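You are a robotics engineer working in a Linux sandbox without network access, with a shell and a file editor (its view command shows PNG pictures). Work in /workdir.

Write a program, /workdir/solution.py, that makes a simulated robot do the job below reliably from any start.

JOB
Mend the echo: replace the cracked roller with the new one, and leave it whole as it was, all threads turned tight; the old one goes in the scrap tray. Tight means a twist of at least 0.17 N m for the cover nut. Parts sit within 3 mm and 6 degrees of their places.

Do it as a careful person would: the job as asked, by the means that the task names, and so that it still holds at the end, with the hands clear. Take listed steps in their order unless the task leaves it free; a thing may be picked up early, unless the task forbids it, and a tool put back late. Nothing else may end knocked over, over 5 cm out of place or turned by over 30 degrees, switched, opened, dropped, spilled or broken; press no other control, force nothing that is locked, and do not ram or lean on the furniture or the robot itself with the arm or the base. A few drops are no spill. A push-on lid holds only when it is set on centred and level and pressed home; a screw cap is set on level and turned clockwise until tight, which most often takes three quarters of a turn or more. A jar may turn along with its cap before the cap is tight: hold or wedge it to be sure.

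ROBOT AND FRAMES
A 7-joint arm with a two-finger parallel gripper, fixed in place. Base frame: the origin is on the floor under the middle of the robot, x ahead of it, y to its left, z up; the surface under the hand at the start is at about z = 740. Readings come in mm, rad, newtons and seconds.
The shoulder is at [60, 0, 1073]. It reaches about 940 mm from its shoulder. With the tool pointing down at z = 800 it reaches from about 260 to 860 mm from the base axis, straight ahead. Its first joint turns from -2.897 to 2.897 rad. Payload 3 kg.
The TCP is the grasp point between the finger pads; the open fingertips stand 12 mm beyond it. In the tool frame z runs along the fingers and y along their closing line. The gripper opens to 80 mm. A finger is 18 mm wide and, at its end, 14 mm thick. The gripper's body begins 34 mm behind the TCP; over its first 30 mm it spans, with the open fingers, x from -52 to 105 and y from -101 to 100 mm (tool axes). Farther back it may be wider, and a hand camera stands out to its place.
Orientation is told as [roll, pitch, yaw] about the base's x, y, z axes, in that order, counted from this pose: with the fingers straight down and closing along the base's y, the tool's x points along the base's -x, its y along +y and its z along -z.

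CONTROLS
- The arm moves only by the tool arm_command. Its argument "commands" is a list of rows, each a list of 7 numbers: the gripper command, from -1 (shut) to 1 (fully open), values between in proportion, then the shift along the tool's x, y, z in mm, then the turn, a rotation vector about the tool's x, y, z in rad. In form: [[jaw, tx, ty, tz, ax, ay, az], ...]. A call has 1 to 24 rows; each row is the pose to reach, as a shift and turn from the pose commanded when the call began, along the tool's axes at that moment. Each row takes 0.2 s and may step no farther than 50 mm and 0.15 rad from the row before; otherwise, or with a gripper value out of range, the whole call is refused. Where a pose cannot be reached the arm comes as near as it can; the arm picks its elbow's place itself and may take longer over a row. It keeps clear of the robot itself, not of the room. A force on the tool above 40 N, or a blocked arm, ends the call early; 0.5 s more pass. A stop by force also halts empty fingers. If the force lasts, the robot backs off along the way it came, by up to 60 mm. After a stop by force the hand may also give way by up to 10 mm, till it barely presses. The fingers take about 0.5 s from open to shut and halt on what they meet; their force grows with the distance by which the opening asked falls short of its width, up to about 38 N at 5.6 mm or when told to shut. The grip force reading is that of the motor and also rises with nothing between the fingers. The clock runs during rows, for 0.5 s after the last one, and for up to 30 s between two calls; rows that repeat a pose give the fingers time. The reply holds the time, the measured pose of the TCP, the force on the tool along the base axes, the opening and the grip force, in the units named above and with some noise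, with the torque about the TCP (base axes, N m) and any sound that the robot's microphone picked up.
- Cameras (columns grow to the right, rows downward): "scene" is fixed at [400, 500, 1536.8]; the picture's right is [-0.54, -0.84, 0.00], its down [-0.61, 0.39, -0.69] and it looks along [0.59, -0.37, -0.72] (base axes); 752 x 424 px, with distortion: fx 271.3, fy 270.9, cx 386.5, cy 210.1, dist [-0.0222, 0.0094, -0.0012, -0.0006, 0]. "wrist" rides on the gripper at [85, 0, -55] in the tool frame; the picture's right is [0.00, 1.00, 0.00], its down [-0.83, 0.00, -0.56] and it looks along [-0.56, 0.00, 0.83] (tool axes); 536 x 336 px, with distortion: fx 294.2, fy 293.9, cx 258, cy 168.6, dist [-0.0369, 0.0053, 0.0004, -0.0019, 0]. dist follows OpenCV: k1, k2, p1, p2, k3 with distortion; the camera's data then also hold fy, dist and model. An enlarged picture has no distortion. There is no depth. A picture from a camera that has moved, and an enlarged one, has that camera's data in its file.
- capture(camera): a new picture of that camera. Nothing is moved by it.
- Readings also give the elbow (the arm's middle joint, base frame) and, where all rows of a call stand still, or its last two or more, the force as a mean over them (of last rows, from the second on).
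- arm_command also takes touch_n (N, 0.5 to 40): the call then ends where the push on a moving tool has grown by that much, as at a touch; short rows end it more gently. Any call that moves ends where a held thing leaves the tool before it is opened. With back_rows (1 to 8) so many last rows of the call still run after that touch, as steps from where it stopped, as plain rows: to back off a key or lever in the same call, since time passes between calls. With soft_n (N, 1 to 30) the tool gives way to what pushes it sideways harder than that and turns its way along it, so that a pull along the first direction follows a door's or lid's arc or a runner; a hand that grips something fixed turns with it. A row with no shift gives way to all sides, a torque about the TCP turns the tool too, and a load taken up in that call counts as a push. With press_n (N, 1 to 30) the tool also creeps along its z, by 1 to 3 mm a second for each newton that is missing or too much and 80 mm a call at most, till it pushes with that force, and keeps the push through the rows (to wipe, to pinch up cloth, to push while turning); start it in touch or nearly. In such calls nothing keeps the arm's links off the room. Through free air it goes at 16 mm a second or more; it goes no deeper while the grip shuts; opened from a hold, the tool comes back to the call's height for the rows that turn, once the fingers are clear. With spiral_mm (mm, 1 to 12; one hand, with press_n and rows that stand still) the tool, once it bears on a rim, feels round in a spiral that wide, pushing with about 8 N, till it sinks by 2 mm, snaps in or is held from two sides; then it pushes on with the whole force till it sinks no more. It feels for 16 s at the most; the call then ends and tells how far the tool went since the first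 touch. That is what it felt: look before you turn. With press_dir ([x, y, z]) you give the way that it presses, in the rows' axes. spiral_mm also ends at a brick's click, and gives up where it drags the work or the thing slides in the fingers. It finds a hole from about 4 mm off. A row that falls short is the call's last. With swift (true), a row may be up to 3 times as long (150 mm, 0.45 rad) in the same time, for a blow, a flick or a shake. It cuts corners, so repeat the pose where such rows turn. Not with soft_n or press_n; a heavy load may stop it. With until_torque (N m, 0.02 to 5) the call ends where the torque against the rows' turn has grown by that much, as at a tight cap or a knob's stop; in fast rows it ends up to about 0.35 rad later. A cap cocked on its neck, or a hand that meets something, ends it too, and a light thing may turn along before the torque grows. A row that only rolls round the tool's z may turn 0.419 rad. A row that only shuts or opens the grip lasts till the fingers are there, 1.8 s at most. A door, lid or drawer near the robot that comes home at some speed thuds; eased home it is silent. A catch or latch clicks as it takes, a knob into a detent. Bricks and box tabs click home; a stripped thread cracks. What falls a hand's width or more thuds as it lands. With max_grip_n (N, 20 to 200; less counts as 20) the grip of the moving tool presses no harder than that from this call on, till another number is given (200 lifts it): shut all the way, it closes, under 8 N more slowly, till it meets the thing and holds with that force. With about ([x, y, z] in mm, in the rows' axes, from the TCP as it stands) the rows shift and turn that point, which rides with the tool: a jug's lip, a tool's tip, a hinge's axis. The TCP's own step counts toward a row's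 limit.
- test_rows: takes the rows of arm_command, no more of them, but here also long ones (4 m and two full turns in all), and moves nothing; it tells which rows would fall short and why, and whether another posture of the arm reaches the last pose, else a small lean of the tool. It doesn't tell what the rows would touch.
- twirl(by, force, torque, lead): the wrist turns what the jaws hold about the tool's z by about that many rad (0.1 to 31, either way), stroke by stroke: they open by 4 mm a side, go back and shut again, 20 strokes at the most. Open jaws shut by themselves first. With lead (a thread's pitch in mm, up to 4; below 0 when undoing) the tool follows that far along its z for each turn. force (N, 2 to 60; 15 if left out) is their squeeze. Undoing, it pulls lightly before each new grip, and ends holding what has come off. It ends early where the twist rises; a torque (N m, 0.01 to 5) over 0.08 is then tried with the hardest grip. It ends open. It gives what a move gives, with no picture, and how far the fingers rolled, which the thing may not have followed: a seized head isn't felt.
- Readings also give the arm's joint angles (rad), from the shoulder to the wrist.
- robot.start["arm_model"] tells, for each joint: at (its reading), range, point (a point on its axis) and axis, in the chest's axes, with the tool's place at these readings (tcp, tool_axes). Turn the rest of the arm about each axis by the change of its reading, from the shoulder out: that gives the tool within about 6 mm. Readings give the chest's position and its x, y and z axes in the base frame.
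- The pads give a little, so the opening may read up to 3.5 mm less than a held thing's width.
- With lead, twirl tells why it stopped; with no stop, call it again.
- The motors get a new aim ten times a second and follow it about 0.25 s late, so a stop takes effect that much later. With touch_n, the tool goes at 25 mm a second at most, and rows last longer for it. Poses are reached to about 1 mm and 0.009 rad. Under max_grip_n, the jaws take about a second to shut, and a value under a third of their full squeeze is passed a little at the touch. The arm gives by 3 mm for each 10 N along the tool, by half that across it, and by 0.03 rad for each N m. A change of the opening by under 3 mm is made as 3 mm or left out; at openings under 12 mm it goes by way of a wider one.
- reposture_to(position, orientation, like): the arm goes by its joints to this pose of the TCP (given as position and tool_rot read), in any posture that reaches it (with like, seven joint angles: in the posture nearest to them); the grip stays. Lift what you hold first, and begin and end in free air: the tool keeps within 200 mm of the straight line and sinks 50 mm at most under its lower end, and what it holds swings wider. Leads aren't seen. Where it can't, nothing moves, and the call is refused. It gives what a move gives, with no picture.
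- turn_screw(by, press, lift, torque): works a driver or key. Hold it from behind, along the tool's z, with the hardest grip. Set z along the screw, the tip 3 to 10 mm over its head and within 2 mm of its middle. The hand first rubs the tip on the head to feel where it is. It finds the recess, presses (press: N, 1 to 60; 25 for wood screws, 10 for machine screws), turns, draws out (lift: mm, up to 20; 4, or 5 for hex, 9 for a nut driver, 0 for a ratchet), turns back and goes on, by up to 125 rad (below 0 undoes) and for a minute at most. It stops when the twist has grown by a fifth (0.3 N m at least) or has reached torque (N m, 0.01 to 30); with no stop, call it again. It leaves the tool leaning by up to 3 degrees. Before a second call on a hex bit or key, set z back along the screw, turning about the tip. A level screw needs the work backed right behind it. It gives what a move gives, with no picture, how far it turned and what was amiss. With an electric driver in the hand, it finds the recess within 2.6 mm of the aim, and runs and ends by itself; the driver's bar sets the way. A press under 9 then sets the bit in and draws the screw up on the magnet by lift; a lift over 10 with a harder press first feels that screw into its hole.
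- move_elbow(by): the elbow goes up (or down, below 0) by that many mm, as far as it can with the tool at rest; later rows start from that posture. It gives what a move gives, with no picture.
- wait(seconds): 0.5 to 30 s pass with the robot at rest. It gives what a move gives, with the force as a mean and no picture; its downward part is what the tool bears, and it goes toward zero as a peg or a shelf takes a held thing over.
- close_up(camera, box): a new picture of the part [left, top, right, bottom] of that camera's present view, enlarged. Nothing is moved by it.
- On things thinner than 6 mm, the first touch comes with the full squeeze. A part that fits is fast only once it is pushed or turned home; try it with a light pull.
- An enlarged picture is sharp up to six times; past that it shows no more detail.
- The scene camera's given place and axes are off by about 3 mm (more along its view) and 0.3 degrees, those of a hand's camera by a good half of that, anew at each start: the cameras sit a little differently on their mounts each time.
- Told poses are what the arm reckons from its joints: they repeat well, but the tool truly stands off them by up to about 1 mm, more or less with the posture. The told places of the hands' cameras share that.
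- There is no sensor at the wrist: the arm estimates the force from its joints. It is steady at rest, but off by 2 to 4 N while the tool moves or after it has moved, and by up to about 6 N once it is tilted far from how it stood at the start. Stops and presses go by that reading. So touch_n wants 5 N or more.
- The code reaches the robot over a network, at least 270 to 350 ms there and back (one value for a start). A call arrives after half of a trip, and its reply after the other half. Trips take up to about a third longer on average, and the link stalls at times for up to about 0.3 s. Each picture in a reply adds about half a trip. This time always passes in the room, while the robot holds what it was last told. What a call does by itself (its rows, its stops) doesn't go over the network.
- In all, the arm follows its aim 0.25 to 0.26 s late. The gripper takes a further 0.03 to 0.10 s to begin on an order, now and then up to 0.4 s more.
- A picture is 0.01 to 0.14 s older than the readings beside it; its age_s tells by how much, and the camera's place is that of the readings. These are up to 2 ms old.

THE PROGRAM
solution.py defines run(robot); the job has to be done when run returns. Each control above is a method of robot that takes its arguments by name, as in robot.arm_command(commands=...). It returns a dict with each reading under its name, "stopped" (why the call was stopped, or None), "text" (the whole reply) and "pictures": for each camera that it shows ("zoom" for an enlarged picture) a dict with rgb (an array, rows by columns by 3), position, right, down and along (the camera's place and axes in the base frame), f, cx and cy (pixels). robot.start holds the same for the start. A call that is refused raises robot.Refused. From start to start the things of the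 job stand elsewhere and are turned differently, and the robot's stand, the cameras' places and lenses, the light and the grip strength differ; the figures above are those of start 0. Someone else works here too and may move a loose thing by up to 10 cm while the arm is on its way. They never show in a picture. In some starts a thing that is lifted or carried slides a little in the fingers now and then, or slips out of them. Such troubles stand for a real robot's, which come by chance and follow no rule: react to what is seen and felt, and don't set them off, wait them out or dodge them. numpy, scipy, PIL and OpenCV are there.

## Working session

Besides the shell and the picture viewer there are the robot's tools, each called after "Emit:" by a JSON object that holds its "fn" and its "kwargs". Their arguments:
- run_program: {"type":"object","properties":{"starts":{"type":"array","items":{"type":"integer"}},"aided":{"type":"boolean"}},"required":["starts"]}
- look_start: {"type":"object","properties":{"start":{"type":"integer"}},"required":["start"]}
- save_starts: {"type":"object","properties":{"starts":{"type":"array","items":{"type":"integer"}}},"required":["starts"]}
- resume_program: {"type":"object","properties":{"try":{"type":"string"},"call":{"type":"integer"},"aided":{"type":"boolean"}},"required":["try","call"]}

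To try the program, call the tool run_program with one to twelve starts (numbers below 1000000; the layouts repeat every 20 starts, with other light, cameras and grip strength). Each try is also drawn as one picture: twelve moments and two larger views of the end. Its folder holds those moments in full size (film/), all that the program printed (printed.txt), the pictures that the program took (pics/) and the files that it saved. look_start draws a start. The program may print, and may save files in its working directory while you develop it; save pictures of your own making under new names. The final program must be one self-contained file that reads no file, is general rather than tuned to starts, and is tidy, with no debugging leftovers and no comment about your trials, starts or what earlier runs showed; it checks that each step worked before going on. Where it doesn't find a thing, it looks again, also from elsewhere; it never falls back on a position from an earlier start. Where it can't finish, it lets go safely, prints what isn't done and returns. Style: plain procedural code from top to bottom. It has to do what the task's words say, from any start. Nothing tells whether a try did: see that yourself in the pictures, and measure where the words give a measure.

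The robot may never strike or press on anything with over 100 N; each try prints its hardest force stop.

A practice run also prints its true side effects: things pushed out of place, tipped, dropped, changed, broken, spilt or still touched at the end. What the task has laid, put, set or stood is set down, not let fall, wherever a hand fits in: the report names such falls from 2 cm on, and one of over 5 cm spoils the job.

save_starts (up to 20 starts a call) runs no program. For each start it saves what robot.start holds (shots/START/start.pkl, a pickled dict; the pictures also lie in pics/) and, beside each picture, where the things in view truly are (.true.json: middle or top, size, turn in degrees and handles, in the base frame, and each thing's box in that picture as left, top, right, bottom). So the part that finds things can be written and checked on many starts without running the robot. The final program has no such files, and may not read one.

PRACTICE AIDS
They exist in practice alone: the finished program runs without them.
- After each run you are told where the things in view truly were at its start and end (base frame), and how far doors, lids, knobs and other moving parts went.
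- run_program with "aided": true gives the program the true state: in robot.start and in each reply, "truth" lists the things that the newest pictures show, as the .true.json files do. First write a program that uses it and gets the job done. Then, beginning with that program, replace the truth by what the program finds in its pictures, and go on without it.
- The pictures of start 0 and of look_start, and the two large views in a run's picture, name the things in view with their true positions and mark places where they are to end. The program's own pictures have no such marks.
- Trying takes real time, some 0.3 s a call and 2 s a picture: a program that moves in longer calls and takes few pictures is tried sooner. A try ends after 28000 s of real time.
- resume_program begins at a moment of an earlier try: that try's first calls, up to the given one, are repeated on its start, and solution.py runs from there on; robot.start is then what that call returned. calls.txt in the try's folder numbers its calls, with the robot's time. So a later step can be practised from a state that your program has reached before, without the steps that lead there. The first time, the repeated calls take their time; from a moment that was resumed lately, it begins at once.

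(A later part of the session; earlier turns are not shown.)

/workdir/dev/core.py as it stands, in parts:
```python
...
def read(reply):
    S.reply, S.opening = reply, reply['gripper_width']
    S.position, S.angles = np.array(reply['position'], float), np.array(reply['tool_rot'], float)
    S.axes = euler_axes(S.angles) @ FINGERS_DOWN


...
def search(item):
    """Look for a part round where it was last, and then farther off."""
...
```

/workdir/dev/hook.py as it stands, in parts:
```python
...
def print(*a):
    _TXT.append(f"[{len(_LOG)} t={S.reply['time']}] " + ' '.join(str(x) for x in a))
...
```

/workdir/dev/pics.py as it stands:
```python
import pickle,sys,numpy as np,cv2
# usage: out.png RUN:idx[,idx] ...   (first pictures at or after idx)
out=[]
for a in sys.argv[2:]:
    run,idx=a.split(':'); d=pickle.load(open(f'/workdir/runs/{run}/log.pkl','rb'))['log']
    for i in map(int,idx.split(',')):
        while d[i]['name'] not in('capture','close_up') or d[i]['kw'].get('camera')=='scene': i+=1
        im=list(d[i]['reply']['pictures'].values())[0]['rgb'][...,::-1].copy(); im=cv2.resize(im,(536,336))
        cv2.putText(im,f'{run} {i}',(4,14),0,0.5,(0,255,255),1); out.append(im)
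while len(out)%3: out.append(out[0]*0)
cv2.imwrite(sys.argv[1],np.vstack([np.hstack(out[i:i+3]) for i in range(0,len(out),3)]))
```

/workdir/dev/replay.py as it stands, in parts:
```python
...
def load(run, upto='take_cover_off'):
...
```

Emit:
{"fn": "run_program", "kwargs": {"starts": [20,22,23,24,27,29,30,31], "aided": true}}

```text
start 20: the program ran to its end; ended at 1921 s after 541 calls; force stops 0; side effects: none; picture: runs/043_start20/film.png
truly, at the start (base frame, mm): tape echo middle [600.0, 324.0, 794.0], turned -20.0 degrees; new roller middle [575.0, 16.0, 747.0], turned 74.0 degrees; head cover middle [593.0, 305.0, 826.0], turned -20.0 degrees; cover nut middle [501.0, 338.0, 844.0], turned -20.0 degrees; cover nut middle [685.0, 272.0, 844.0], turned -20.0 degrees; cracked roller middle [627.0, 293.0, 811.0], turned -20.0 degrees; scrap tray top [728.0, 113.0, 744.0], turned -87.0 degrees
truly, at the end (base frame, mm): tape echo middle [599.0, 323.0, 794.0], turned -20.0 degrees; head cover middle [593.0, 305.0, 826.0], turned -20.0 degrees; cover nut middle [501.0, 338.0, 844.0], turned -20.0 degrees; cover nut middle [680.0, 340.0, 809.0], turned 27.0 degrees; scrap tray middle [728.0, 113.0, 753.0], turned -87.0 degrees; echo leaflet middle [855.0, 437.0, 873.0], turned -43.0 degrees; caddy middle [293.0, 434.0, 766.0], turned -45.0 degrees
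[538 t=1916.4] Not done: the cover nut could not be put in its place. Not in place: cover nut, new roller

start 22: the program ran to its end; ended at 1112 s after 403 calls; force stops 0; side effects: none; picture: runs/043_start22/film.png
truly, at the start (base frame, mm): tape echo middle [621.0, 154.0, 794.0], turned -44.0 degrees; new roller middle [504.0, 99.0, 747.0], turned -32.0 degrees; head cover middle [607.0, 140.0, 826.0], turned -44.0 degrees; cover nut middle [537.0, 209.0, 844.0], turned -44.0 degrees; cover nut middle [677.0, 72.0, 844.0], turned -44.0 degrees; scrap tray top [799.0, 28.0, 744.0], turned -45.0 degrees
truly, at the end (base frame, mm): tape echo middle [620.0, 154.0, 794.0], turned -44.0 degrees; new roller middle [504.0, 99.0, 747.0], turned -32.0 degrees; head cover middle [606.0, 140.0, 826.0], turned -44.0 degrees; cover nut middle [609.0, 210.0, 809.0], turned 152.0 degrees; cover nut middle [677.0, 72.0, 844.0], turned -44.0 degrees; scrap tray top [799.0, 28.0, 744.0], turned -45.0 degrees; echo leaflet middle [867.0, 323.0, 873.0], turned -38.0 degrees; scrap tray middle [799.0, 28.0, 753.0], turned -45.0 degrees; caddy middle [268.0, 385.0, 766.0], turned -43.0 degrees
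[400 t=1099.7] The new roller is in, the echo is closed and the cracked roller is in the scrap tray.

start 23: the program ran to its end; ended at 942 s after 343 calls; force stops 0; side effects: none; picture: runs/043_start23/film.png
truly, at the start (base frame, mm): tape echo middle [528.0, 130.0, 794.0], turned -52.0 degrees; new roller middle [676.0, 237.0, 747.0], turned 88.0 degrees; head cover middle [512.0, 118.0, 826.0], turned -52.0 degrees; cover nut middle [452.0, 195.0, 844.0], turned -52.0 degrees; cover nut middle [573.0, 41.0, 844.0], turned -52.0 degrees; scrap tray top [799.0, 99.0, 744.0], turned -45.0 degrees
truly, at the end (base frame, mm): tape echo middle [527.0, 130.0, 794.0], turned -51.0 degrees; new roller middle [676.0, 237.0, 747.0], turned 88.0 degrees; head cover middle [512.0, 118.0, 826.0], turned -51.0 degrees; cover nut middle [524.0, 186.0, 809.0], turned -148.0 degrees; cover nut middle [573.0, 41.0, 844.0], turned -51.0 degrees; scrap tray top [799.0, 99.0, 744.0], turned -45.0 degrees; scrap tray middle [799.0, 99.0, 753.0], turned -45.0 degrees; echo leaflet middle [821.0, 387.0, 873.0], turned -40.0 degrees; caddy middle [293.0, 434.0, 766.0], turned -45.0 degrees
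[340 t=937.3] The new roller is in, the echo is closed and the cracked roller is in the scrap tray.

start 24: the program ran to its end; ended at 833 s after 305 calls; force stops 0; side effects: none; picture: runs/043_start24/film.png
truly, at the start (base frame, mm): tape echo middle [585.0, 65.0, 794.0], turned -52.0 degrees; new roller middle [657.0, 274.0, 747.0], turned -77.0 degrees; head cover middle [570.0, 53.0, 826.0], turned -52.0 degrees; cover nut middle [509.0, 130.0, 844.0], turned -52.0 degrees; cover nut middle [630.0, -24.0, 844.0], turned -52.0 degrees; scrap tray top [749.0, 196.0, 744.0], turned 141.0 degrees; caddy middle [328.0, 399.0, 766.0], turned -45.0 degrees; head cleaner bottle middle [304.0, 608.0, 780.0], turned -45.0 degrees; duster middle [163.0, 595.0, 756.0], its own corners [[71.0, 667.0, 742.0], [91.0, 563.0, 741.0], [169.0, 470.0, 741.0], [215.0, 638.0, 741.0]], 29% lying open
truly, at the end (base frame, mm): tape echo middle [585.0, 65.0, 794.0], turned -52.0 degrees; new roller middle [657.0, 274.0, 747.0], turned -77.0 degrees; head cover middle [570.0, 53.0, 826.0], turned -52.0 degrees; cover nut middle [582.0, 121.0, 809.0], turned 35.0 degrees; cover nut middle [630.0, -24.0, 844.0], turned -52.0 degrees; scrap tray top [749.0, 196.0, 744.0], turned 141.0 degrees; scrap tray middle [749.0, 196.0, 753.0], turned 141.0 degrees; caddy middle [328.0, 399.0, 766.0], turned -45.0 degrees; echo leaflet middle [885.0, 403.0, 873.0], turned -48.0 degrees
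[302 t=819.8] The new roller is in, the echo is closed and the cracked roller is in the scrap tray.

start 27: the program ran to its end; ended at 1162 s after 403 calls; force stops 0; side effects: none; picture: runs/043_start27/film.png
truly, at the start (base frame, mm): tape echo middle [461.0, 182.0, 794.0], turned -42.0 degrees; new roller middle [331.0, 336.0, 747.0], turned -138.0 degrees; head cover middle [448.0, 168.0, 826.0], turned -42.0 degrees; cover nut middle [375.0, 233.0, 844.0], turned -42.0 degrees; cover nut middle [521.0, 102.0, 844.0], turned -42.0 degrees; scrap tray top [533.0, 371.0, 744.0], turned 173.0 degrees; caddy middle [222.0, 505.0, 766.0], turned -45.0 degrees
truly, at the end (base frame, mm): tape echo middle [461.0, 182.0, 794.0], turned -42.0 degrees; new roller middle [331.0, 336.0, 747.0], turned -138.0 degrees; head cover middle [447.0, 167.0, 826.0], turned -42.0 degrees; cover nut middle [375.0, 233.0, 844.0], turned -42.0 degrees; cover nut middle [522.0, 172.0, 809.0], turned 25.0 degrees; scrap tray top [533.0, 371.0, 744.0], turned 173.0 degrees; scrap tray middle [533.0, 371.0, 753.0], turned 173.0 degrees; echo leaflet middle [775.0, 487.0, 873.0], turned -51.0 degrees
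[400 t=1158.0] The new roller is in, the echo is closed and the cracked roller is in the scrap tray.

start 29: the program ran to its end; ended at 925 s after 342 calls; force stops 0; side effects: none; picture: runs/043_start29/film.png
truly, at the start (base frame, mm): tape echo middle [525.0, 142.0, 794.0], turned -42.0 degrees; new roller middle [617.0, 290.0, 747.0], turned 86.0 degrees; head cover middle [512.0, 128.0, 826.0], turned -42.0 degrees; cover nut middle [439.0, 193.0, 844.0], turned -42.0 degrees; cover nut middle [585.0, 63.0, 844.0], turned -42.0 degrees; scrap tray top [522.0, 387.0, 744.0], turned 138.0 degrees
truly, at the end (base frame, mm): tape echo middle [524.0, 142.0, 794.0], turned -41.0 degrees; new roller middle [617.0, 290.0, 747.0], turned 86.0 degrees; head cover middle [511.0, 127.0, 826.0], turned -41.0 degrees; cover nut middle [512.0, 198.0, 809.0], turned -83.0 degrees; cover nut middle [585.0, 63.0, 844.0], turned -41.0 degrees; scrap tray top [522.0, 387.0, 744.0], turned 138.0 degrees; scrap tray middle [522.0, 387.0, 753.0], turned 138.0 degrees
[339 t=911.0] The new roller is in, the echo is closed and the cracked roller is in the scrap tray.

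start 30: the program ran to its end; ended at 975 s after 370 calls; force stops 0; side effects: none; picture: runs/043_start30/film.png
truly, at the start (base frame, mm): tape echo middle [545.0, 135.0, 794.0], turned -24.0 degrees; new roller middle [442.0, 293.0, 747.0], turned -52.0 degrees; head cover middle [537.0, 117.0, 826.0], turned -24.0 degrees; cover nut middle [447.0, 157.0, 844.0], turned -24.0 degrees; cover nut middle [626.0, 78.0, 844.0], turned -24.0 degrees; scrap tray top [799.0, 28.0, 744.0], turned -45.0 degrees; caddy middle [293.0, 363.0, 766.0], turned -45.0 degrees
truly, at the end (base frame, mm): tape echo middle [544.0, 135.0, 794.0], turned -24.0 degrees; new roller middle [442.0, 293.0, 747.0], turned -52.0 degrees; head cover middle [536.0, 117.0, 826.0], turned -24.0 degrees; cover nut middle [514.0, 183.0, 809.0], turned -36.0 degrees; cover nut middle [626.0, 78.0, 844.0], turned -24.0 degrees; scrap tray top [799.0, 28.0, 744.0], turned -45.0 degrees; caddy middle [293.0, 363.0, 766.0], turned -45.0 degrees; echo leaflet middle [817.0, 288.0, 873.0], turned -41.0 degrees; scrap tray middle [799.0, 28.0, 753.0], turned -45.0 degrees
[367 t=962.2] The new roller is in, the echo is closed and the cracked roller is in the scrap tray.

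start 31: the program ran to its end; ended at 1016 s after 381 calls; force stops 0; side effects: none; picture: runs/043_start31/film.png
truly, at the start (base frame, mm): tape echo middle [490.0, 226.0, 794.0], turned -42.0 degrees; new roller middle [370.0, 405.0, 747.0], turned 34.0 degrees; head cover middle [477.0, 211.0, 826.0], turned -42.0 degrees; cover nut middle [405.0, 277.0, 844.0], turned -42.0 degrees; cover nut middle [550.0, 146.0, 844.0], turned -42.0 degrees; scrap tray top [693.0, 134.0, 744.0], turned -45.0 degrees; caddy middle [187.0, 470.0, 766.0], turned -45.0 degrees; echo leaflet middle [715.0, 430.0, 873.0], turned -57.0 degrees
truly, at the end (base frame, mm): tape echo middle [490.0, 225.0, 794.0], turned -42.0 degrees; new roller middle [370.0, 405.0, 747.0], turned 34.0 degrees; head cover middle [477.0, 211.0, 826.0], turned -42.0 degrees; cover nut middle [477.0, 281.0, 809.0], turned 144.0 degrees; cover nut middle [550.0, 146.0, 844.0], turned -42.0 degrees; scrap tray top [693.0, 134.0, 744.0], turned -45.0 degrees; echo leaflet middle [715.0, 430.0, 873.0], turned -57.0 degrees; scrap tray middle [693.0, 134.0, 753.0], turned -45.0 degrees; caddy middle [187.0, 470.0, 766.0], turned -45.0 degrees
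[378 t=1003.9] The new roller is in, the echo is closed and the cracked roller is in the scrap tray.
```

```bash
cd /workdir && cp solution_final_a.py solution.py; for r in runs/043*; do echo $r; grep "INJECT\|Trying\|choose_drag\|=== done\|Not done" $r/log.txt | cut -c1-150; done
```

```text
runs/043_start20
[80 t=178.9]    INJECT deck [49. 37.] 865.0
[103 t=264.6] Trying again: the fingers met something on their way down
[122 t=314.4] Trying again: the fingers met something on their way down
[141 t=366.5] Trying again: the fingers met something on their way down
[160 t=417.4] Trying again: the fingers met something on their way down
[179 t=468.1] Trying again: the fingers met something on their way down
[225 t=657.6] Trying again: the cover nut is not where it was
[246 t=735.6] Trying again: the cover nut is not where it was
[266 t=812.9] Trying again: the cover nut is not where it was
[288 t=892.9] Trying again: the cover nut is not where it was
[309 t=969.0] Trying again: the cover nut is not where it was
[370 t=1235.0] Trying again: the cover nut is not where it was
[391 t=1310.9] Trying again: the cover nut is not where it was
[469 t=1672.3] Trying again: the cover nut is not where it was
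[490 t=1749.8] Trying again: the cover nut is not where it was
[513 t=1830.0] Trying again: the cover nut is not where it was
[538 t=1916.4] Trying again: the fingers missed the cover nut
[538 t=1916.4] Not done: the cover nut could not be put in its place. Not in place: cover nut, new roller
runs/043_start22
[77 t=175.7]    INJECT deck [12. 22.] 835.0
[131 t=320.5] === done 0
[141 t=339.8]    INJECT wall [-80.  95.] 805.0
[198 t=498.4] === done 1
[208 t=528.1]    INJECT deck [-76.  38.] 835.0
[261 t=674.9] === done 2
[271 t=696.1]    INJECT wall [-136.   36.] 815.0
[289 t=760.6]   choose_drag [-133.07  -18.11  747.5 ] 58 [-50.  50.   0.] 2.01 0.95
[297 t=792.0] Trying again: there was no room to take the cover nut
[324 t=888.1]   choose_drag [-133.48  -17.17  747.5 ] 88 [-50.  50.   0.] 2.01 0.95
[332 t=922.9] Trying again: there was no room to take the cover nut
[400 t=1099.7] === done 3
runs/043_start23
[81 t=175.6]    INJECT deck [ 6. 37.] 835.0
[112 t=301.7] Trying again: the cover nut does not come loose
[167 t=459.7] === done 0
[177 t=487.8]    INJECT wall [ 37. 106.] 805.0
[232 t=636.7] === done 1
[242 t=666.0]    INJECT deck [-72.  28.] 835.0
[276 t=769.3] === done 2
[286 t=790.3]    INJECT wall [88. 99.] 815.0
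[340 t=937.3] === done 3
runs/043_start24
[79 t=183.9]    INJECT deck [ 9. 19.] 835.0
[132 t=338.3] === done 0
[142 t=357.5]    INJECT wall [-54. 102.] 805.0
[196 t=502.7] === done 1
[206 t=532.3]    INJECT deck [42. 23.] 835.0
[240 t=634.0] === done 2
[250 t=663.8]    INJECT wall [147. -55.] 820.0
[302 t=819.8] === done 3
runs/043_start27
[85 t=177.9]    INJECT deck [-81.  20.] 835.0
[127 t=311.6] Trying again: the cover nut slipped out of the fingers
[167 t=433.9] === done 0
[177 t=461.8]    INJECT wall [38. 96.] 805.0
[196 t=531.2]   choose_drag [ 38.18  95.24 747.5 ] 1037 [80. 70.  0.] 0.4 0.0
[202 t=556.0] Trying again: the fingers met something on their way down
[217 t=591.2]   choose_drag [ 38.15  95.35 747.5 ] 81 [80. 70.  0.] 0.4 0.6
[224 t=612.9] Trying again: there was no room to take the cover nut
[253 t=719.8]   choose_drag [ 38.22  96.87 747.5 ] 61 [80. 60.  0.] 0.4 0.6
[260 t=751.1] Trying again: there was no room to take the cover nut
[290 t=812.8] === done 1
[300 t=833.0]    INJECT deck [50. 40.] 835.0
[317 t=896.0] === done 2
[327 t=926.8]    INJECT wall [-140.   45.] 820.0
[346 t=986.7]   choose_drag [-140.04   44.54  747.5 ] 49 [10. 80.  0.] 1.12 0.75
[353 t=1018.0] Trying again: there was no room to take the cover nut
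[400 t=1158.0] === done 3
runs/043_start29
[77 t=174.2]    INJECT deck [-12.  21.] 835.0
[136 t=331.9] === done 0
[147 t=354.1]    INJECT wall [-141.    8.] 815.0
[166 t=425.4]   choose_drag [-141.43    7.4   747.5 ] 15 [-50.  40.   0.] 1.56 0.85
[173 t=456.5] Trying again: there was no room to take the cover nut
[203 t=516.8] === done 1
[213 t=545.6]    INJECT deck [-31.  14.] 840.0
[276 t=746.3] === done 2
[286 t=767.8]    INJECT wall [141. -58.] 820.0
[339 t=911.0] === done 3
runs/043_start30
[77 t=173.8]    INJECT deck [-67.  28.] 835.0
[101 t=261.9] Trying again: the fingers met something on their way down
[120 t=308.8] Trying again: the fingers met something on their way down
[140 t=361.7] Trying again: the fingers met something on their way down
[190 t=474.2] === done 0
[200 t=503.4]    INJECT wall [ 78. 103.] 805.0
[256 t=653.2] === done 1
[266 t=673.6]    INJECT deck [ 3. 40.] 835.0
[300 t=775.0] === done 2
[310 t=806.1]    INJECT wall [145.  48.] 820.0
[327 t=867.0]   choose_drag [146.66  47.7  747.5 ] 66 [ 30. -40.   0.] 2.93 -0.32
[333 t=893.9] Trying again: there was no room to take the cover nut
[367 t=962.2] === done 3
runs/043_start31
[82 t=180.1]    INJECT deck [82. 29.] 835.0
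[157 t=389.7] === done 0
[167 t=417.5]    INJECT wall [-48. 106.] 805.0
[223 t=567.5] === done 1
[233 t=596.4]    INJECT deck [-12.  32.] 835.0
[310 t=821.5] === done 2
[321 t=853.4]    INJECT wall [-151.   46.] 815.0
[378 t=1003.9] === done 3
```

```bash
cd /workdir && cut -c1-200 runs/043_start20/log.txt | grep -v "check_echo\|torque\|REACH\|head cover\|likeliest cover nut 16" | tail -75 | head -62
```

```text
[208 t=567.7]   best_pose cover nut 0.65 [679.37 339.73 809.5 ] [0.29 0.04 0.  ] tilt 0
[212 t=585.0]   best_pose cover nut 0.3 [677.14 277.76 847.65] [-16.93   4.06  -0.95] tilt 90
[216 t=602.8]   best_pose cover nut 0.35 [668.8  265.88 846.09] [16.72  4.19 -3.45] tilt 83
[222 t=628.2]   best_pose cover nut 0.47 [649.81 265.35 847.65] [-2.27  3.66 -1.89] tilt 90
[222 t=628.2]   choose_grasp cover nut 41.3 [0. 0. 3.] 0.7 -0.2 25 23.0
[225 t=657.6] Trying again: the cover nut is not where it was
[237 t=683.3]   best_pose cover nut 0.3 [649.39 265.67 847.65] [-0.41  0.31  0.  ] tilt 90
[243 t=708.8]   best_pose cover nut 0.51 [649.32 265.9  847.65] [-0.49  0.54  0.  ] tilt 90
[243 t=708.8]   choose_grasp cover nut 54.1 [0.  0.  4.5] 0.68 -0.42 25 23.0
[246 t=735.6] Trying again: the cover nut is not where it was
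[258 t=760.5]   best_pose cover nut 0.31 [649.11 266.16 847.65] [-0.21  0.27  0.  ] tilt 90
[264 t=785.8]   best_pose cover nut 0.48 [649.17 265.7  847.65] [-0.15 -0.2   0.  ] tilt 90
[264 t=785.8]   choose_grasp cover nut 62.2 [0. 0. 3.] 0.67 0.0 25 23.0
[266 t=812.9] Trying again: the cover nut is not where it was
[279 t=839.4]   best_pose cover nut 0.3 [647.29 266.94 847.65] [-1.89  1.24  0.  ] tilt 90
[285 t=865.5]   best_pose cover nut 0.5 [649.19 265.9  847.65] [0.01 0.2  0.  ] tilt 90
[285 t=865.5]   choose_grasp cover nut 71.2 [0. 0. 3.] 0.67 -0.2 25 23.0
[288 t=892.9] Trying again: the cover nut is not where it was
[300 t=917.4]   best_pose cover nut 0.31 [649.   266.08 847.65] [-0.19  0.18  0.  ] tilt 90
[306 t=942.8]   best_pose cover nut 0.48 [649.06 265.9  847.65] [-0.13  0.01  0.  ] tilt 90
[306 t=942.8]   choose_grasp cover nut 77.9 [0. 0. 3.] 0.81 0.2 23 23.0
[309 t=969.0] Trying again: the cover nut is not where it was
[321 t=993.8]   best_pose cover nut 0.31 [647.29 267.2  847.65] [-1.77  1.29  0.  ] tilt 90
[327 t=1019.2]   best_pose cover nut 0.47 [649.2  265.81 847.65] [ 0.14 -0.1   0.  ] tilt 90
[339 t=1063.8]   likeliest cover nut 120 | 0.42 [679. 341. 810.] 1.0 | 0.34 [691. 311. 821.] -0.7 | 0.32 [646. 278. 850.] -0.7 | 0.31 [667. 305. 850.] -0.7 | 0.31 [628. 236. 814.] 0.0
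[343 t=1097.7]   best_pose cover nut 0.63 [679.33 339.89 809.5 ] [ 0.27 -1.02  0.  ] tilt 0
[347 t=1113.6]   best_pose cover nut 0.29 [689.16 327.48 814.25] [-1.9  16.57 -7.22] tilt 116
[351 t=1131.2]   best_pose cover nut 0.32 [629.73 265.96 847.65] [-16.33 -11.94  -1.89] tilt 90
[357 t=1156.5]   best_pose cover nut 0.48 [648.19 266.79 845.82] [  2.13 -11.11  -3.72] tilt 87
[361 t=1182.6]   best_pose cover nut 0.32 [660.89 296.28 847.65] [-6.17 -8.63 -1.89] tilt 90
[367 t=1207.4]   best_pose cover nut 0.45 [660.78 296.31 847.65] [-6.28 -8.6  -1.89] tilt 90
[367 t=1207.4]   choose_grasp cover nut 53.9 [0. 0. 6.] 0.91 0.75 25 23.0
[370 t=1235.0] Trying again: the cover nut is not where it was
[382 t=1259.5]   best_pose cover nut 0.42 [672.69 279.21 847.65] [ 11.91 -17.1    0.  ] tilt 90
[388 t=1284.0]   best_pose cover nut 0.45 [644.21 294.1  847.65] [-16.57  -2.21   0.  ] tilt 90
[388 t=1284.0]   choose_grasp cover nut 46.6 [0.  0.  4.5] 0.78 0.75 23 23.0
[391 t=1310.9] Trying again: the cover nut is not where it was
[403 t=1336.2]   best_pose cover nut 0.27 [662.4  310.29 844.91] [18.19 16.2  -2.74] tilt 95
[414 t=1370.0]   likeliest cover nut 120 | 0.49 [680. 339. 810.] 1.0 | 0.34 [650. 297. 850.] -0.7 | 0.32 [671. 267. 849.] -0.7 | 0.30 [641. 270. 848.] 0.0 | 0.30 [668. 312. 840.] 0.0
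[418 t=1406.1]   best_pose cover nut 0.63 [679.35 339.62 809.5 ] [-0.86  0.53  0.  ] tilt 0
[422 t=1422.6]   best_pose cover nut 0.28 [638.61 283.81 847.65] [-11.6  -13.29  -1.89] tilt 90
[426 t=1440.5]   best_pose cover nut 0.34 [670.77 266.56 845.27] [-0.44 -0.53 -3.33] tilt 84
[432 t=1465.5]   best_pose cover nut 0.39 [655.72 264.53 847.65] [-15.49  -2.57  -0.95] tilt 90
[436 t=1494.4]   best_pose cover nut 0.3 [642.23 263.77 842.65] [ 1.02 -6.32 -5.  ] tilt 88
[440 t=1512.3]   best_pose cover nut 0.31 [678.14 299.49 838.58] [  9.94 -12.61  -1.39] tilt 123
[446 t=1538.0]   best_pose cover nut 0.4 [659.9  303.77 847.65] [-8.31 -8.32  7.68] tilt 90
[456 t=1582.6]   likeliest cover nut 120 | 0.29 [580. 243. 797.] 0.0 | 0.24 [568. 276. 839.] 0.7 | 0.23 [418. 315. 754.] -0.7 | 0.22 [475. 282. 808.] 0.7 | 0.22 [559. 240. 752.] 0.0
[460 t=1619.6]   best_pose cover nut 0.4 [578.   243.04 795.32] [-1.56 -0.12 -1.33] tilt 90
[466 t=1645.4]   best_pose cover nut 0.51 [577.85 247.29 808.19] [-1.72  4.13 11.54] tilt 90
[466 t=1645.4]   choose_grasp cover nut 53.4 [0. 0. 9.] 0.82 -0.42 23 23.0
[469 t=1672.3] Trying again: the cover nut is not where it was
[481 t=1697.2]   best_pose cover nut 0.35 [578.76 243.39 795.32] [  0.91  -3.9  -12.87] tilt 90
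[487 t=1722.8]   best_pose cover nut 0.49 [579.41 246.95 808.19] [ 1.56 -0.34  0.  ] tilt 90
[487 t=1722.8]   choose_grasp cover nut 56.3 [0.  0.  7.5] 0.8 -0.2 23 23.0
[490 t=1749.8] Trying again: the cover nut is not where it was
[503 t=1775.9]   best_pose cover nut 0.39 [578.53 243.13 796.65] [ -0.88  -3.83 -11.54] tilt 90
[509 t=1801.2]   best_pose cover nut 0.49 [579.7  247.04 808.19] [0.29 0.09 0.  ] tilt 90
[509 t=1801.2]   choose_grasp cover nut 83.3 [0. 0. 9.] 0.77 -0.42 23 23.0
[513 t=1830.0] Trying again: the cover nut is not where it was
[525 t=1855.4]   best_pose cover nut 0.38 [578.58 243.33 796.65] [ -1.12  -3.71 -11.54] tilt 90
[531 t=1880.8]   best_pose cover nut 0.52 [597.06 235.56 796.65] [ 17.36 -11.48 -11.54] tilt 90
[531 t=1880.8]   choose_grasp cover nut 127.4 [-1.42 -4.27  7.5 ] 0.84 0.0 23 23.0
```

```bash
cd /workdir && cut -c1-220 runs/043_start20/log.txt | grep -v "check_echo\|torque\|REACH\|head cover\|likeliest cover nut 16" | sed -n 4,26p;  cut -c1-220 runs/043_start30/log.txt | grep -v "check_echo\|torque\|REACH\|head cover\|likeliest cover nut 16" | sed -n 4,22p; python3 - <<'E'
import pickle,numpy as np
for run in ('043_start20','043_start30'):
    d=pickle.load(open(f'/workdir/runs/{run}/log.pkl','rb'))['log']
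    for k,e in enumerate(d[:190]):
        if k>80 and 'lower_round' in e['stack']:
            r=e['reply']; print(run,k,r['position'],r['tool_rot'],r['gripper_width'],r['wrist_force'],r['moment'],str(r['stopped'])[:60])
E
python3 dev/pics.py /tmp/a.png 043_start20:94,96,99 043_start30:92,94,97
```

```text
[70 t=148.1] === round 0
[70 t=148.1]   choose_grasp cover nut 9.5 [0.  0.  8.5] 0.46 0.0 23 23.0
[80 t=178.9]    INJECT deck [49. 37.] 865.0
[93 t=205.7]   likeliest cover nut 120 | 0.47 [681. 339. 810.] 1.0 | 0.31 [696. 324. 816.] -0.7 | 0.29 [693. 273. 850.] -0.7 | 0.29 [690. 303. 816.] -0.7 | 0.29 [648. 264. 846.] 0.7
[97 t=241.5]   best_pose cover nut 0.65 [679.27 339.74 809.5 ] [-1.29  1.11  0.  ] tilt 0
[97 t=241.5]   choose_grasp cover nut 72.7 [0.  0.  8.5] 0.86 0.0 23 23.0
[103 t=264.6] Trying again: the fingers met something on their way down
[116 t=291.4]   best_pose cover nut 0.69 [679.14 339.62 809.5 ] [-0.09  0.1   0.  ] tilt 0
[116 t=291.4]   choose_grasp cover nut 75.6 [0.  0.  8.5] 1.25 0.0 23 23.0
[122 t=314.4] Trying again: the fingers met something on their way down
[135 t=341.4]   best_pose cover nut 0.69 [679.23 339.76 809.5 ] [-0.03 -0.19  0.  ] tilt 0
[135 t=341.4]   choose_grasp cover nut 90.4 [0.  0.  8.5] 0.99 0.2 23 23.0
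[141 t=366.5] Trying again: the fingers met something on their way down
[154 t=394.1]   best_pose cover nut 0.7 [679.04 339.78 809.5 ] [0.02 0.31 0.  ] tilt 0
[154 t=394.1]   choose_grasp cover nut 102.7 [0.  0.  8.5] 0.86 0.0 23 23.0
[160 t=417.4] Trying again: the fingers met something on their way down
[173 t=444.5]   best_pose cover nut 0.68 [679.09 339.5  809.5 ] [-0.24 -0.09  0.  ] tilt 0
[173 t=444.5]   choose_grasp cover nut 105.6 [0.  0.  8.5] 1.25 0.0 23 23.0
[179 t=468.1] Trying again: the fingers met something on their way down
[192 t=495.0]   best_pose cover nut 0.7 [679.08 339.75 809.5 ] [0.01 0.06 0.  ] tilt 0
[204 t=530.3]   likeliest cover nut 120 | 0.67 [679. 340. 810.] 1.0 | 0.32 [694. 274. 849.] -0.7 | 0.31 [652. 262. 850.] -0.7 | 0.30 [682. 232. 816.] -0.7 | 0.29 [628. 313. 848.] 0.0
[208 t=567.7]   best_pose cover nut 0.65 [679.37 339.73 809.5 ] [0.29 0.04 0.  ] tilt 0
[212 t=585.0]   best_pose cover nut 0.3 [677.14 277.76 847.65] [-16.93   4.06  -0.95] tilt 90
[67 t=144.6] === round 0
[67 t=144.6]   choose_grasp cover nut 9.5 [0.  0.  8.5] 0.51 0.0 23 23.0
[77 t=173.8]    INJECT deck [-67.  28.] 835.0
[90 t=199.3]   likeliest cover nut 120 | 0.56 [491. 177. 810.] 1.0 | 0.37 [440. 285. 768.] -0.7 | 0.33 [494. 153. 848.] 0.0 | 0.33 [461. 171. 842.] -0.7 | 0.30 [467. 183. 818.] -0.7
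[94 t=233.9]   best_pose cover nut 0.5 [490.9 178.3 809.5] [-0.07  1.38  0.  ] tilt 0
[94 t=233.9]   choose_grasp cover nut 133.9 [ 1.25  4.32 13.  ] 0.9 0.75 23 23.0
[101 t=261.9] Trying again: the fingers met something on their way down
[114 t=288.8]   best_pose cover nut 0.58 [491.05 178.23 809.5 ] [0.35 0.03 0.  ] tilt 0
[114 t=288.8]   choose_grasp cover nut 1071.3 [0.  0.  8.5] 0.37 0.0 23 23.0
[120 t=308.8] Trying again: the fingers met something on their way down
[133 t=334.6]   best_pose cover nut 0.57 [491.  178.2 809.5] [-0.04  0.07  0.  ] tilt 0
[133 t=334.6]   choose_grasp cover nut 163.9 [ 1.25  4.32 13.  ] 0.9 0.75 23 23.0
[140 t=361.7] Trying again: the fingers met something on their way down
[153 t=389.1]   best_pose cover nut 0.56 [491.15 178.27 809.5 ] [ 0.19 -0.16  0.  ] tilt 0
[153 t=389.1]   choose_grasp cover nut 193.9 [ 1.25  4.32 13.  ] 0.9 0.75 23 23.0
[162 t=419.8]   choose_place cover nut 17.0 [524.77 426.88 764.3 ] 0.57 0.75
[173 t=443.3]   best_pose cover nut 0.84 [524.07 423.24 747.51] [-0.04  0.15  0.  ] tilt 0
[173 t=443.3]   choose_grasp cover nut 1.4 [0.  0.  8.5] -0.5 0.0 23 23.0
[190 t=474.2]   best_pose cover nut 0.7 [515.23 182.7  809.5 ] [0.1  0.07 0.  ] tilt 0
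043_start20 101 [678.6, 339.6, 837.8] [0.0, -0.002, 1.365] 33.0 [1.4, -0.6, 1.4] [0.09, 0.11, 0.23] None
043_start20 102 [679.9, 339.1, 823.4] [0.0, -0.002, 1.365] 33.0 [1.8, -1.5, 2.1] [0.24, 0.25, 0.2] stopped in row 8: the force on the tool changed by as much a
043_start20 120 [679.1, 340.5, 838.8] [0.0, 0.0, 1.754] 33.0 [2.3, 0.0, 1.2] [-0.12, 0.3, 0.18] None
043_start20 121 [680.4, 340.0, 823.3] [-0.007, 0.0, 1.754] 33.0 [1.4, -1.9, 0.9] [0.04, 0.17, 0.1] stopped in row 9: the force on the tool changed by as much a
043_start20 139 [679.4, 339.7, 838.4] [0.0, 0.201, 1.494] 32.5 [1.4, -1.0, 0.3] [-0.04, 0.16, 0.18] None
043_start20 140 [679.6, 340.1, 824.6] [-0.002, 0.201, 1.494] 32.5 [1.3, -1.1, -0.2] [0.01, 0.06, 0.09] stopped in row 9: the force on the tool changed by as much a
043_start20 158 [679.0, 339.8, 837.5] [0.009, 0.0, 1.365] 32.8 [0.6, -0.8, 0.3] [0.09, 0.08, 0.17] None
043_start20 159 [680.1, 339.6, 823.2] [-0.005, 0.002, 1.365] 32.8 [1.8, 0.0, 1.5] [0.07, -0.02, 0.25] stopped in row 8: the force on the tool changed by as much a
043_start20 177 [679.7, 339.6, 838.1] [0.002, -0.003, 1.759] 33.0 [1.3, -0.6, 1.1] [0.02, 0.13, 0.12] None
043_start20 178 [679.9, 339.5, 823.1] [-0.009, 0.005, 1.752] 33.0 [2.3, -0.5, 0.7] [0.05, 0.19, 0.14] stopped in row 9: the force on the tool changed by as much a
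043_start30 99 [491.0, 182.3, 842.5] [0.004, 0.754, 1.295] 33.1 [0.0, 0.3, -0.2] [-0.15, 0.03, 0.22] None
043_start30 100 [492.0, 182.7, 826.5] [0.004, 0.747, 1.297] 33.1 [1.2, -0.4, 1.0] [-0.07, 0.1, 0.08] stopped in row 9: the force on the tool changed by as much a
043_start30 118 [491.3, 177.2, 848.7] [0.0, 0.002, 0.77] 32.8 [-2.9, 0.6, 1.9] [-0.12, -0.23, 0.1] stopped in row 1: the force on the tool changed by as much a
043_start30 119 [491.4, 177.2, 848.7] [-0.002, 0.002, 0.761] 32.8 [-3.3, 0.4, 3.1] [-0.24, -0.3, -0.01] stopped in row 3: the force on the tool changed by as much a
043_start30 138 [492.1, 182.3, 842.1] [-0.002, 0.754, 1.285] 33.1 [-1.1, -2.8, 1.6] [0.27, -0.1, 0.1] None
043_start30 139 [491.9, 182.6, 826.7] [0.0, 0.754, 1.286] 33.1 [1.1, 0.1, 1.7] [-0.06, 0.27, 0.03] stopped in row 8: the force on the tool changed by as much a
043_start30 158 [491.8, 183.2, 842.5] [0.002, 0.75, 1.292] 33.1 [0.8, -1.9, 1.2] [0.08, 0.03, -0.01] None
043_start30 159 [492.1, 182.5, 826.4] [0.003, 0.75, 1.293] 33.1 [0.7, -1.0, 1.0] [-0.12, 0.04, 0.03] stopped in row 9: the force on the tool changed by as much a
043_start30 177 [524.0, 422.3, 775.5] [0.0, -0.007, 0.239] 33.5 [-0.7, 0.0, 1.0] [-0.17, -0.2, 0.12] None
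043_start30 178 [524.1, 423.1, 756.2] [0.0, 0.002, 0.237] 33.5 [-0.2, 1.5, 0.7] [-0.25, -0.03, 0.11] None
```

View /tmp/a.png

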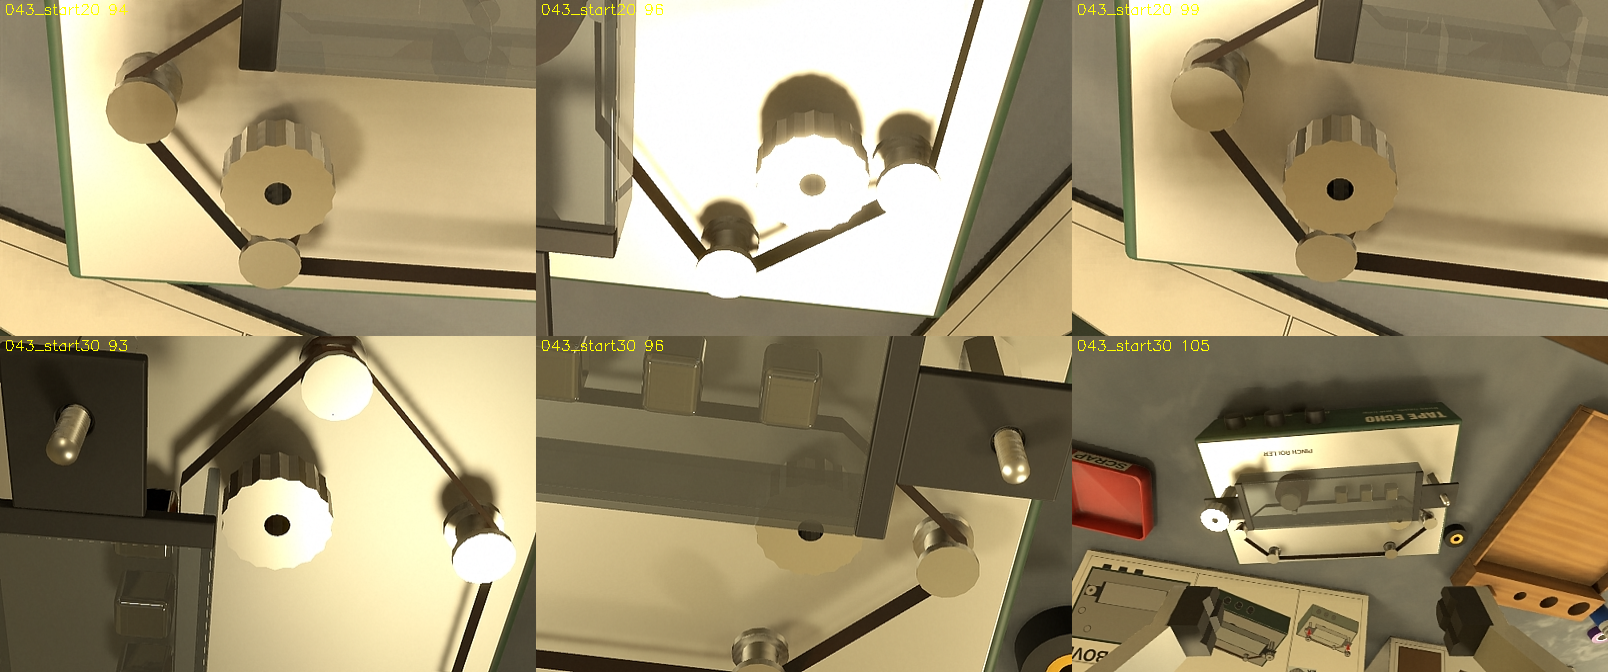

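```bash
cd /workdir && cat > dev/t38.py <<'E'
import pickle,glob,os,sys,re,numpy as np
rows=[]
for p in sorted(sum((glob.glob('/workdir/runs/'+a) for a in sys.argv[1:]),[])):
    d=pickle.load(open(p+'/log.pkl','rb'))['log']
    L=[l for l in open(p+'/log.txt').read().split('\n') if 'best_pose cover nut' in l]
    for l in L:
        k=int(l[1:l.index(' ')]); b=re.search(r'best_pose cover nut ([\d.]+) \[(.*?)\].*tilt (\d+)',l)
        q=np.array(b.group(2).split(),float)
        T=[t for e in d[max(0,k-8):k] for t in (e['reply'].get('truth') or []) if t['name']=='cover nut' and 'centre' in t]
        dist=min([np.linalg.norm(q-t['centre']) for t in T],default=99)
        n=0
        for e in d[:k][::-1]:
            if 'locate' not in e['stack']: break
            n+=e['name']=='close_up'
        rows.append((os.path.basename(p),k,float(b.group(1)),int(b.group(3)),dist,n))
for r in rows:
    if r[4]<4 and r[2]<0.52 or r[4]>=4 and not r[0].endswith('20'): print('%s %4d %.2f tilt %3d err %5.1f views %d'%r)
E
python3 dev/t38.py '043*'
```

```text
043_start22  225 0.51 tilt   0 err   0.6 views 2
043_start22  289 0.48 tilt 180 err   1.2 views 2
043_start22  310 0.06 tilt 180 err  99.0 views 2
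043_start22  324 0.71 tilt 180 err  99.0 views 2
043_start22  364 0.49 tilt  90 err   0.7 views 2
043_start23   98 0.35 tilt  44 err   0.5 views 2
043_start23  125 0.35 tilt  43 err   0.6 views 2
043_start27  237 0.06 tilt   0 err 104.4 views 2
043_start27  366 0.06 tilt   0 err  70.5 views 2
043_start29  230 0.38 tilt  90 err   0.6 views 2
043_start30   94 0.50 tilt   0 err   0.6 views 2
043_start31  250 0.42 tilt   0 err   1.8 views 2
```

```bash
cd /workdir && for a in "23 98" "23 125" "29 230" "31 250"; do set -- $a; grep "best_pose cover nut" runs/043_start$1/log.txt | grep -A1 "^\[$2 " | cut -c1-120; done; for a in "22 297" "27 224" "27 353" "30 333" "29 173"; do set -- $a; python3 - $1 $2 <<'E'
import pickle,sys
d=pickle.load(open(f'/workdir/runs/043_start{sys.argv[1]}/log.pkl','rb'))['log']; k=int(sys.argv[2])
print(sys.argv[1:])
for e in d[k-5:k]:
    r=e['reply']; print('  ','>'.join(e['stack'][3:])[-40:],r['position'],r['tool_rot'],r['wrist_force'],str(r['stopped'])[:70])
E
done; grep "best_pose cover nut" runs/043_start22/log.txt | grep -A5 "^\[289 " | cut -c1-120;  grep "best_pose cover nut" runs/043_start27/log.txt | grep -A14 "^\[196 " | cut -c1-120
```

```text
[98 t=236.3]   best_pose cover nut 0.35 [542.66 138.2  812.3 ] [ 1.43 -0.02 -3.24] tilt 44
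[104 t=262.1]   best_pose cover nut 0.66 [542.77 138.02 811.87] [ 1.53 -0.21 -3.67] tilt 42
[125 t=328.5]   best_pose cover nut 0.35 [543.   138.59 811.96] [-0.46  0.35 -4.29] tilt 43
[131 t=353.6]   best_pose cover nut 0.68 [542.95 138.72 811.77] [-0.51  0.48 -4.49] tilt 43
[230 t=609.2]   best_pose cover nut 0.38 [511.98 174.49 813.65] [2.29 0.04 4.15] tilt 90
[236 t=635.2]   best_pose cover nut 0.57 [511.38 174.58 813.65] [1.7  0.14 4.15] tilt 90
[250 t=657.3]   best_pose cover nut 0.42 [491.56 244.01 809.5 ] [1.47 0.04 0.  ] tilt 0
[256 t=681.2]   best_pose cover nut 0.6 [491.84 244.53 810.31] [1.75 0.57 0.81] tilt 6
['22', '297']
   grasp>drag>travel>move>follow>send [510.8, 241.9, 888.5] [-0.01, 0.948, 2.496] [1.7, -4.3, -0.7] None
   grasp>drag>move>follow>send [510.7, 240.1, 778.7] [0.005, 0.951, 2.506] [1.3, -3.4, -0.4] None
   grasp>drag>move>follow>send [510.5, 240.2, 769.2] [0.007, 0.951, 2.506] [2.1, -3.3, -0.1] stopped in row 1: the force on the tool changed by as much as was aske
   grasp>drag>move>follow>send [461.9, 289.9, 759.1] [-0.005, 0.935, 2.496] [4.9, -7.0, 5.9] None
   grasp>drag>rise>move>follow>send [458.7, 291.2, 897.5] [0.004, 0.948, 2.51] [1.9, -4.3, -1.8] None
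['27', '224']
   grasp>drag>travel>move>follow>send [555.8, 231.7, 888.8] [0.0, 0.602, 0.834] [-0.7, -0.5, 1.6] None
   grasp>drag>move>follow>send [556.1, 231.7, 779.8] [0.0, 0.6, 0.834] [-1.8, 0.6, 2.0] None
   grasp>drag>move>follow>send [556.3, 230.4, 769.9] [0.0, 0.6, 0.834] [-1.3, -1.9, 1.9] stopped in row 1: the force on the tool changed by as much as was aske
   grasp>drag>move>follow>send [636.0, 302.0, 754.9] [0.002, 0.598, 0.843] [-2.0, -0.3, 3.6] None
   grasp>drag>rise>move>follow>send [635.8, 301.8, 899.3] [0.002, 0.597, 0.843] [-0.9, -1.8, 1.4] None
['27', '353']
   grasp>drag>travel>move>follow>send [389.7, 315.3, 889.1] [0.001, 0.745, 1.882] [-2.0, 0.4, 1.8] None
   grasp>drag>move>follow>send [389.3, 315.1, 779.2] [-0.002, 0.754, 1.879] [-1.8, 0.3, 4.2] None
   grasp>drag>move>follow>send [389.2, 314.7, 769.8] [0.0, 0.754, 1.879] [-0.5, -0.4, 3.4] stopped in row 1: the force on the tool changed by as much as was aske
   grasp>drag>move>follow>send [399.7, 395.1, 761.2] [0.0, 0.754, 1.879] [0.7, 1.1, 2.2] None
   grasp>drag>rise>move>follow>send [399.2, 394.5, 899.4] [0.0, 0.751, 1.88] [0.3, -1.0, 0.1] None
['30', '333']
   grasp>drag>travel>move>follow>send [696.8, 125.2, 889.0] [0.005, -0.319, 3.115] [-0.8, 0.6, -0.2] None
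   grasp>drag>move>follow>send [695.1, 124.5, 779.1] [0.0, -0.323, 3.122] [-1.7, 1.0, -0.5] None
   grasp>drag>move>follow>send [696.7, 124.8, 769.4] [-0.002, -0.321, 3.123] [-1.7, 1.5, 0.5] stopped in row 1: the force on the tool changed by as much as was aske
   grasp>drag>move>follow>send [725.7, 86.5, 769.6] [-0.005, -0.318, 3.126] [-2.5, 4.7, 6.0] None
   grasp>drag>rise>move>follow>send [725.8, 85.1, 896.7] [-0.002, -0.318, 3.124] [-3.0, 1.3, -0.3] None
['29', '173']
   grasp>drag>travel>move>follow>send [424.3, 247.8, 889.0] [-0.012, 0.85, 2.15] [0.7, -0.4, 0.2] None
   grasp>drag>move>follow>send [424.4, 247.6, 778.7] [0.007, 0.85, 2.163] [-1.2, -2.1, -0.1] None
   grasp>drag>move>follow>send [424.3, 247.6, 769.5] [0.007, 0.85, 2.171] [1.3, 0.2, -1.0] stopped in row 1: the force on the tool changed by as much as was aske
   grasp>drag>move>follow>send [374.6, 288.4, 769.5] [0.003, 0.852, 2.169] [0.9, -2.8, 5.7] None
   grasp>drag>rise>move>follow>send [373.9, 287.7, 897.3] [0.009, 0.847, 2.173] [1.5, -0.4, -2.3] None
[289 t=760.6]   best_pose cover nut 0.48 [515.01 237.65 747.5 ] [ 3.35 -4.75 -6.04] tilt 180
[310 t=821.8]   best_pose cover nut 0.06 [465.01 287.65 747.5 ] [0. 0. 0.] tilt 180
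[324 t=888.1]   best_pose cover nut 0.71 [514.99 238.19 747.5 ] [-1.02 -1.47  0.  ] tilt 180
[345 t=952.1]   best_pose cover nut 0.68 [467.77 287.52 747.5 ] [ 2.79 -0.66  0.  ] tilt 180
[364 t=1007.2]   best_pose cover nut 0.49 [548.73 425.48 751.65] [  1.49  -5.27 -11.31] tilt 90
[383 t=1058.2]   best_pose cover nut 0.79 [554.96 453.09 747.5 ] [  5.93  -3.89 -15.91] tilt 0
[196 t=531.2]   best_pose cover nut 0.79 [556.37 231.01 747.5 ] [-0.38 -0.38  0.  ] tilt 0
[217 t=591.2]   best_pose cover nut 0.85 [556.3  231.02 747.5 ] [-0.07  0.01  0.  ] tilt 0
[237 t=640.8]   best_pose cover nut 0.06 [636.3  301.02 747.5 ] [0. 0. 0.] tilt 0
[253 t=719.8]   best_pose cover nut 0.81 [557.61 232.12 747.5 ] [-0.7  0.1  0. ] tilt 0
[273 t=777.9]   best_pose cover nut 0.83 [637.21 291.69 747.5 ] [-0.4  -0.44  0.  ] tilt 0
[290 t=812.8]   best_pose cover nut 0.72 [521.08 171.31 809.51] [-0.9  -0.78  0.  ] tilt 0
[317 t=896.0]   best_pose cover nut 0.59 [515.6  167.21 809.5 ] [ 0.02 -0.84  0.  ] tilt 0
[346 t=986.7]   best_pose cover nut 0.83 [390.12 313.2  747.5 ] [-0.84 -0.44  0.  ] tilt 0
[366 t=1044.2]   best_pose cover nut 0.06 [400.12 393.2  747.5 ] [0. 0. 0.] tilt 0
[382 t=1112.0]   best_pose cover nut 0.56 [393.1  322.51 750.05] [-4.02 -1.69 -0.2 ] tilt 43
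[400 t=1158.0]   best_pose cover nut 0.71 [521.44 171.74 809.51] [ 0.17 -0.23  0.  ] tilt 0
```

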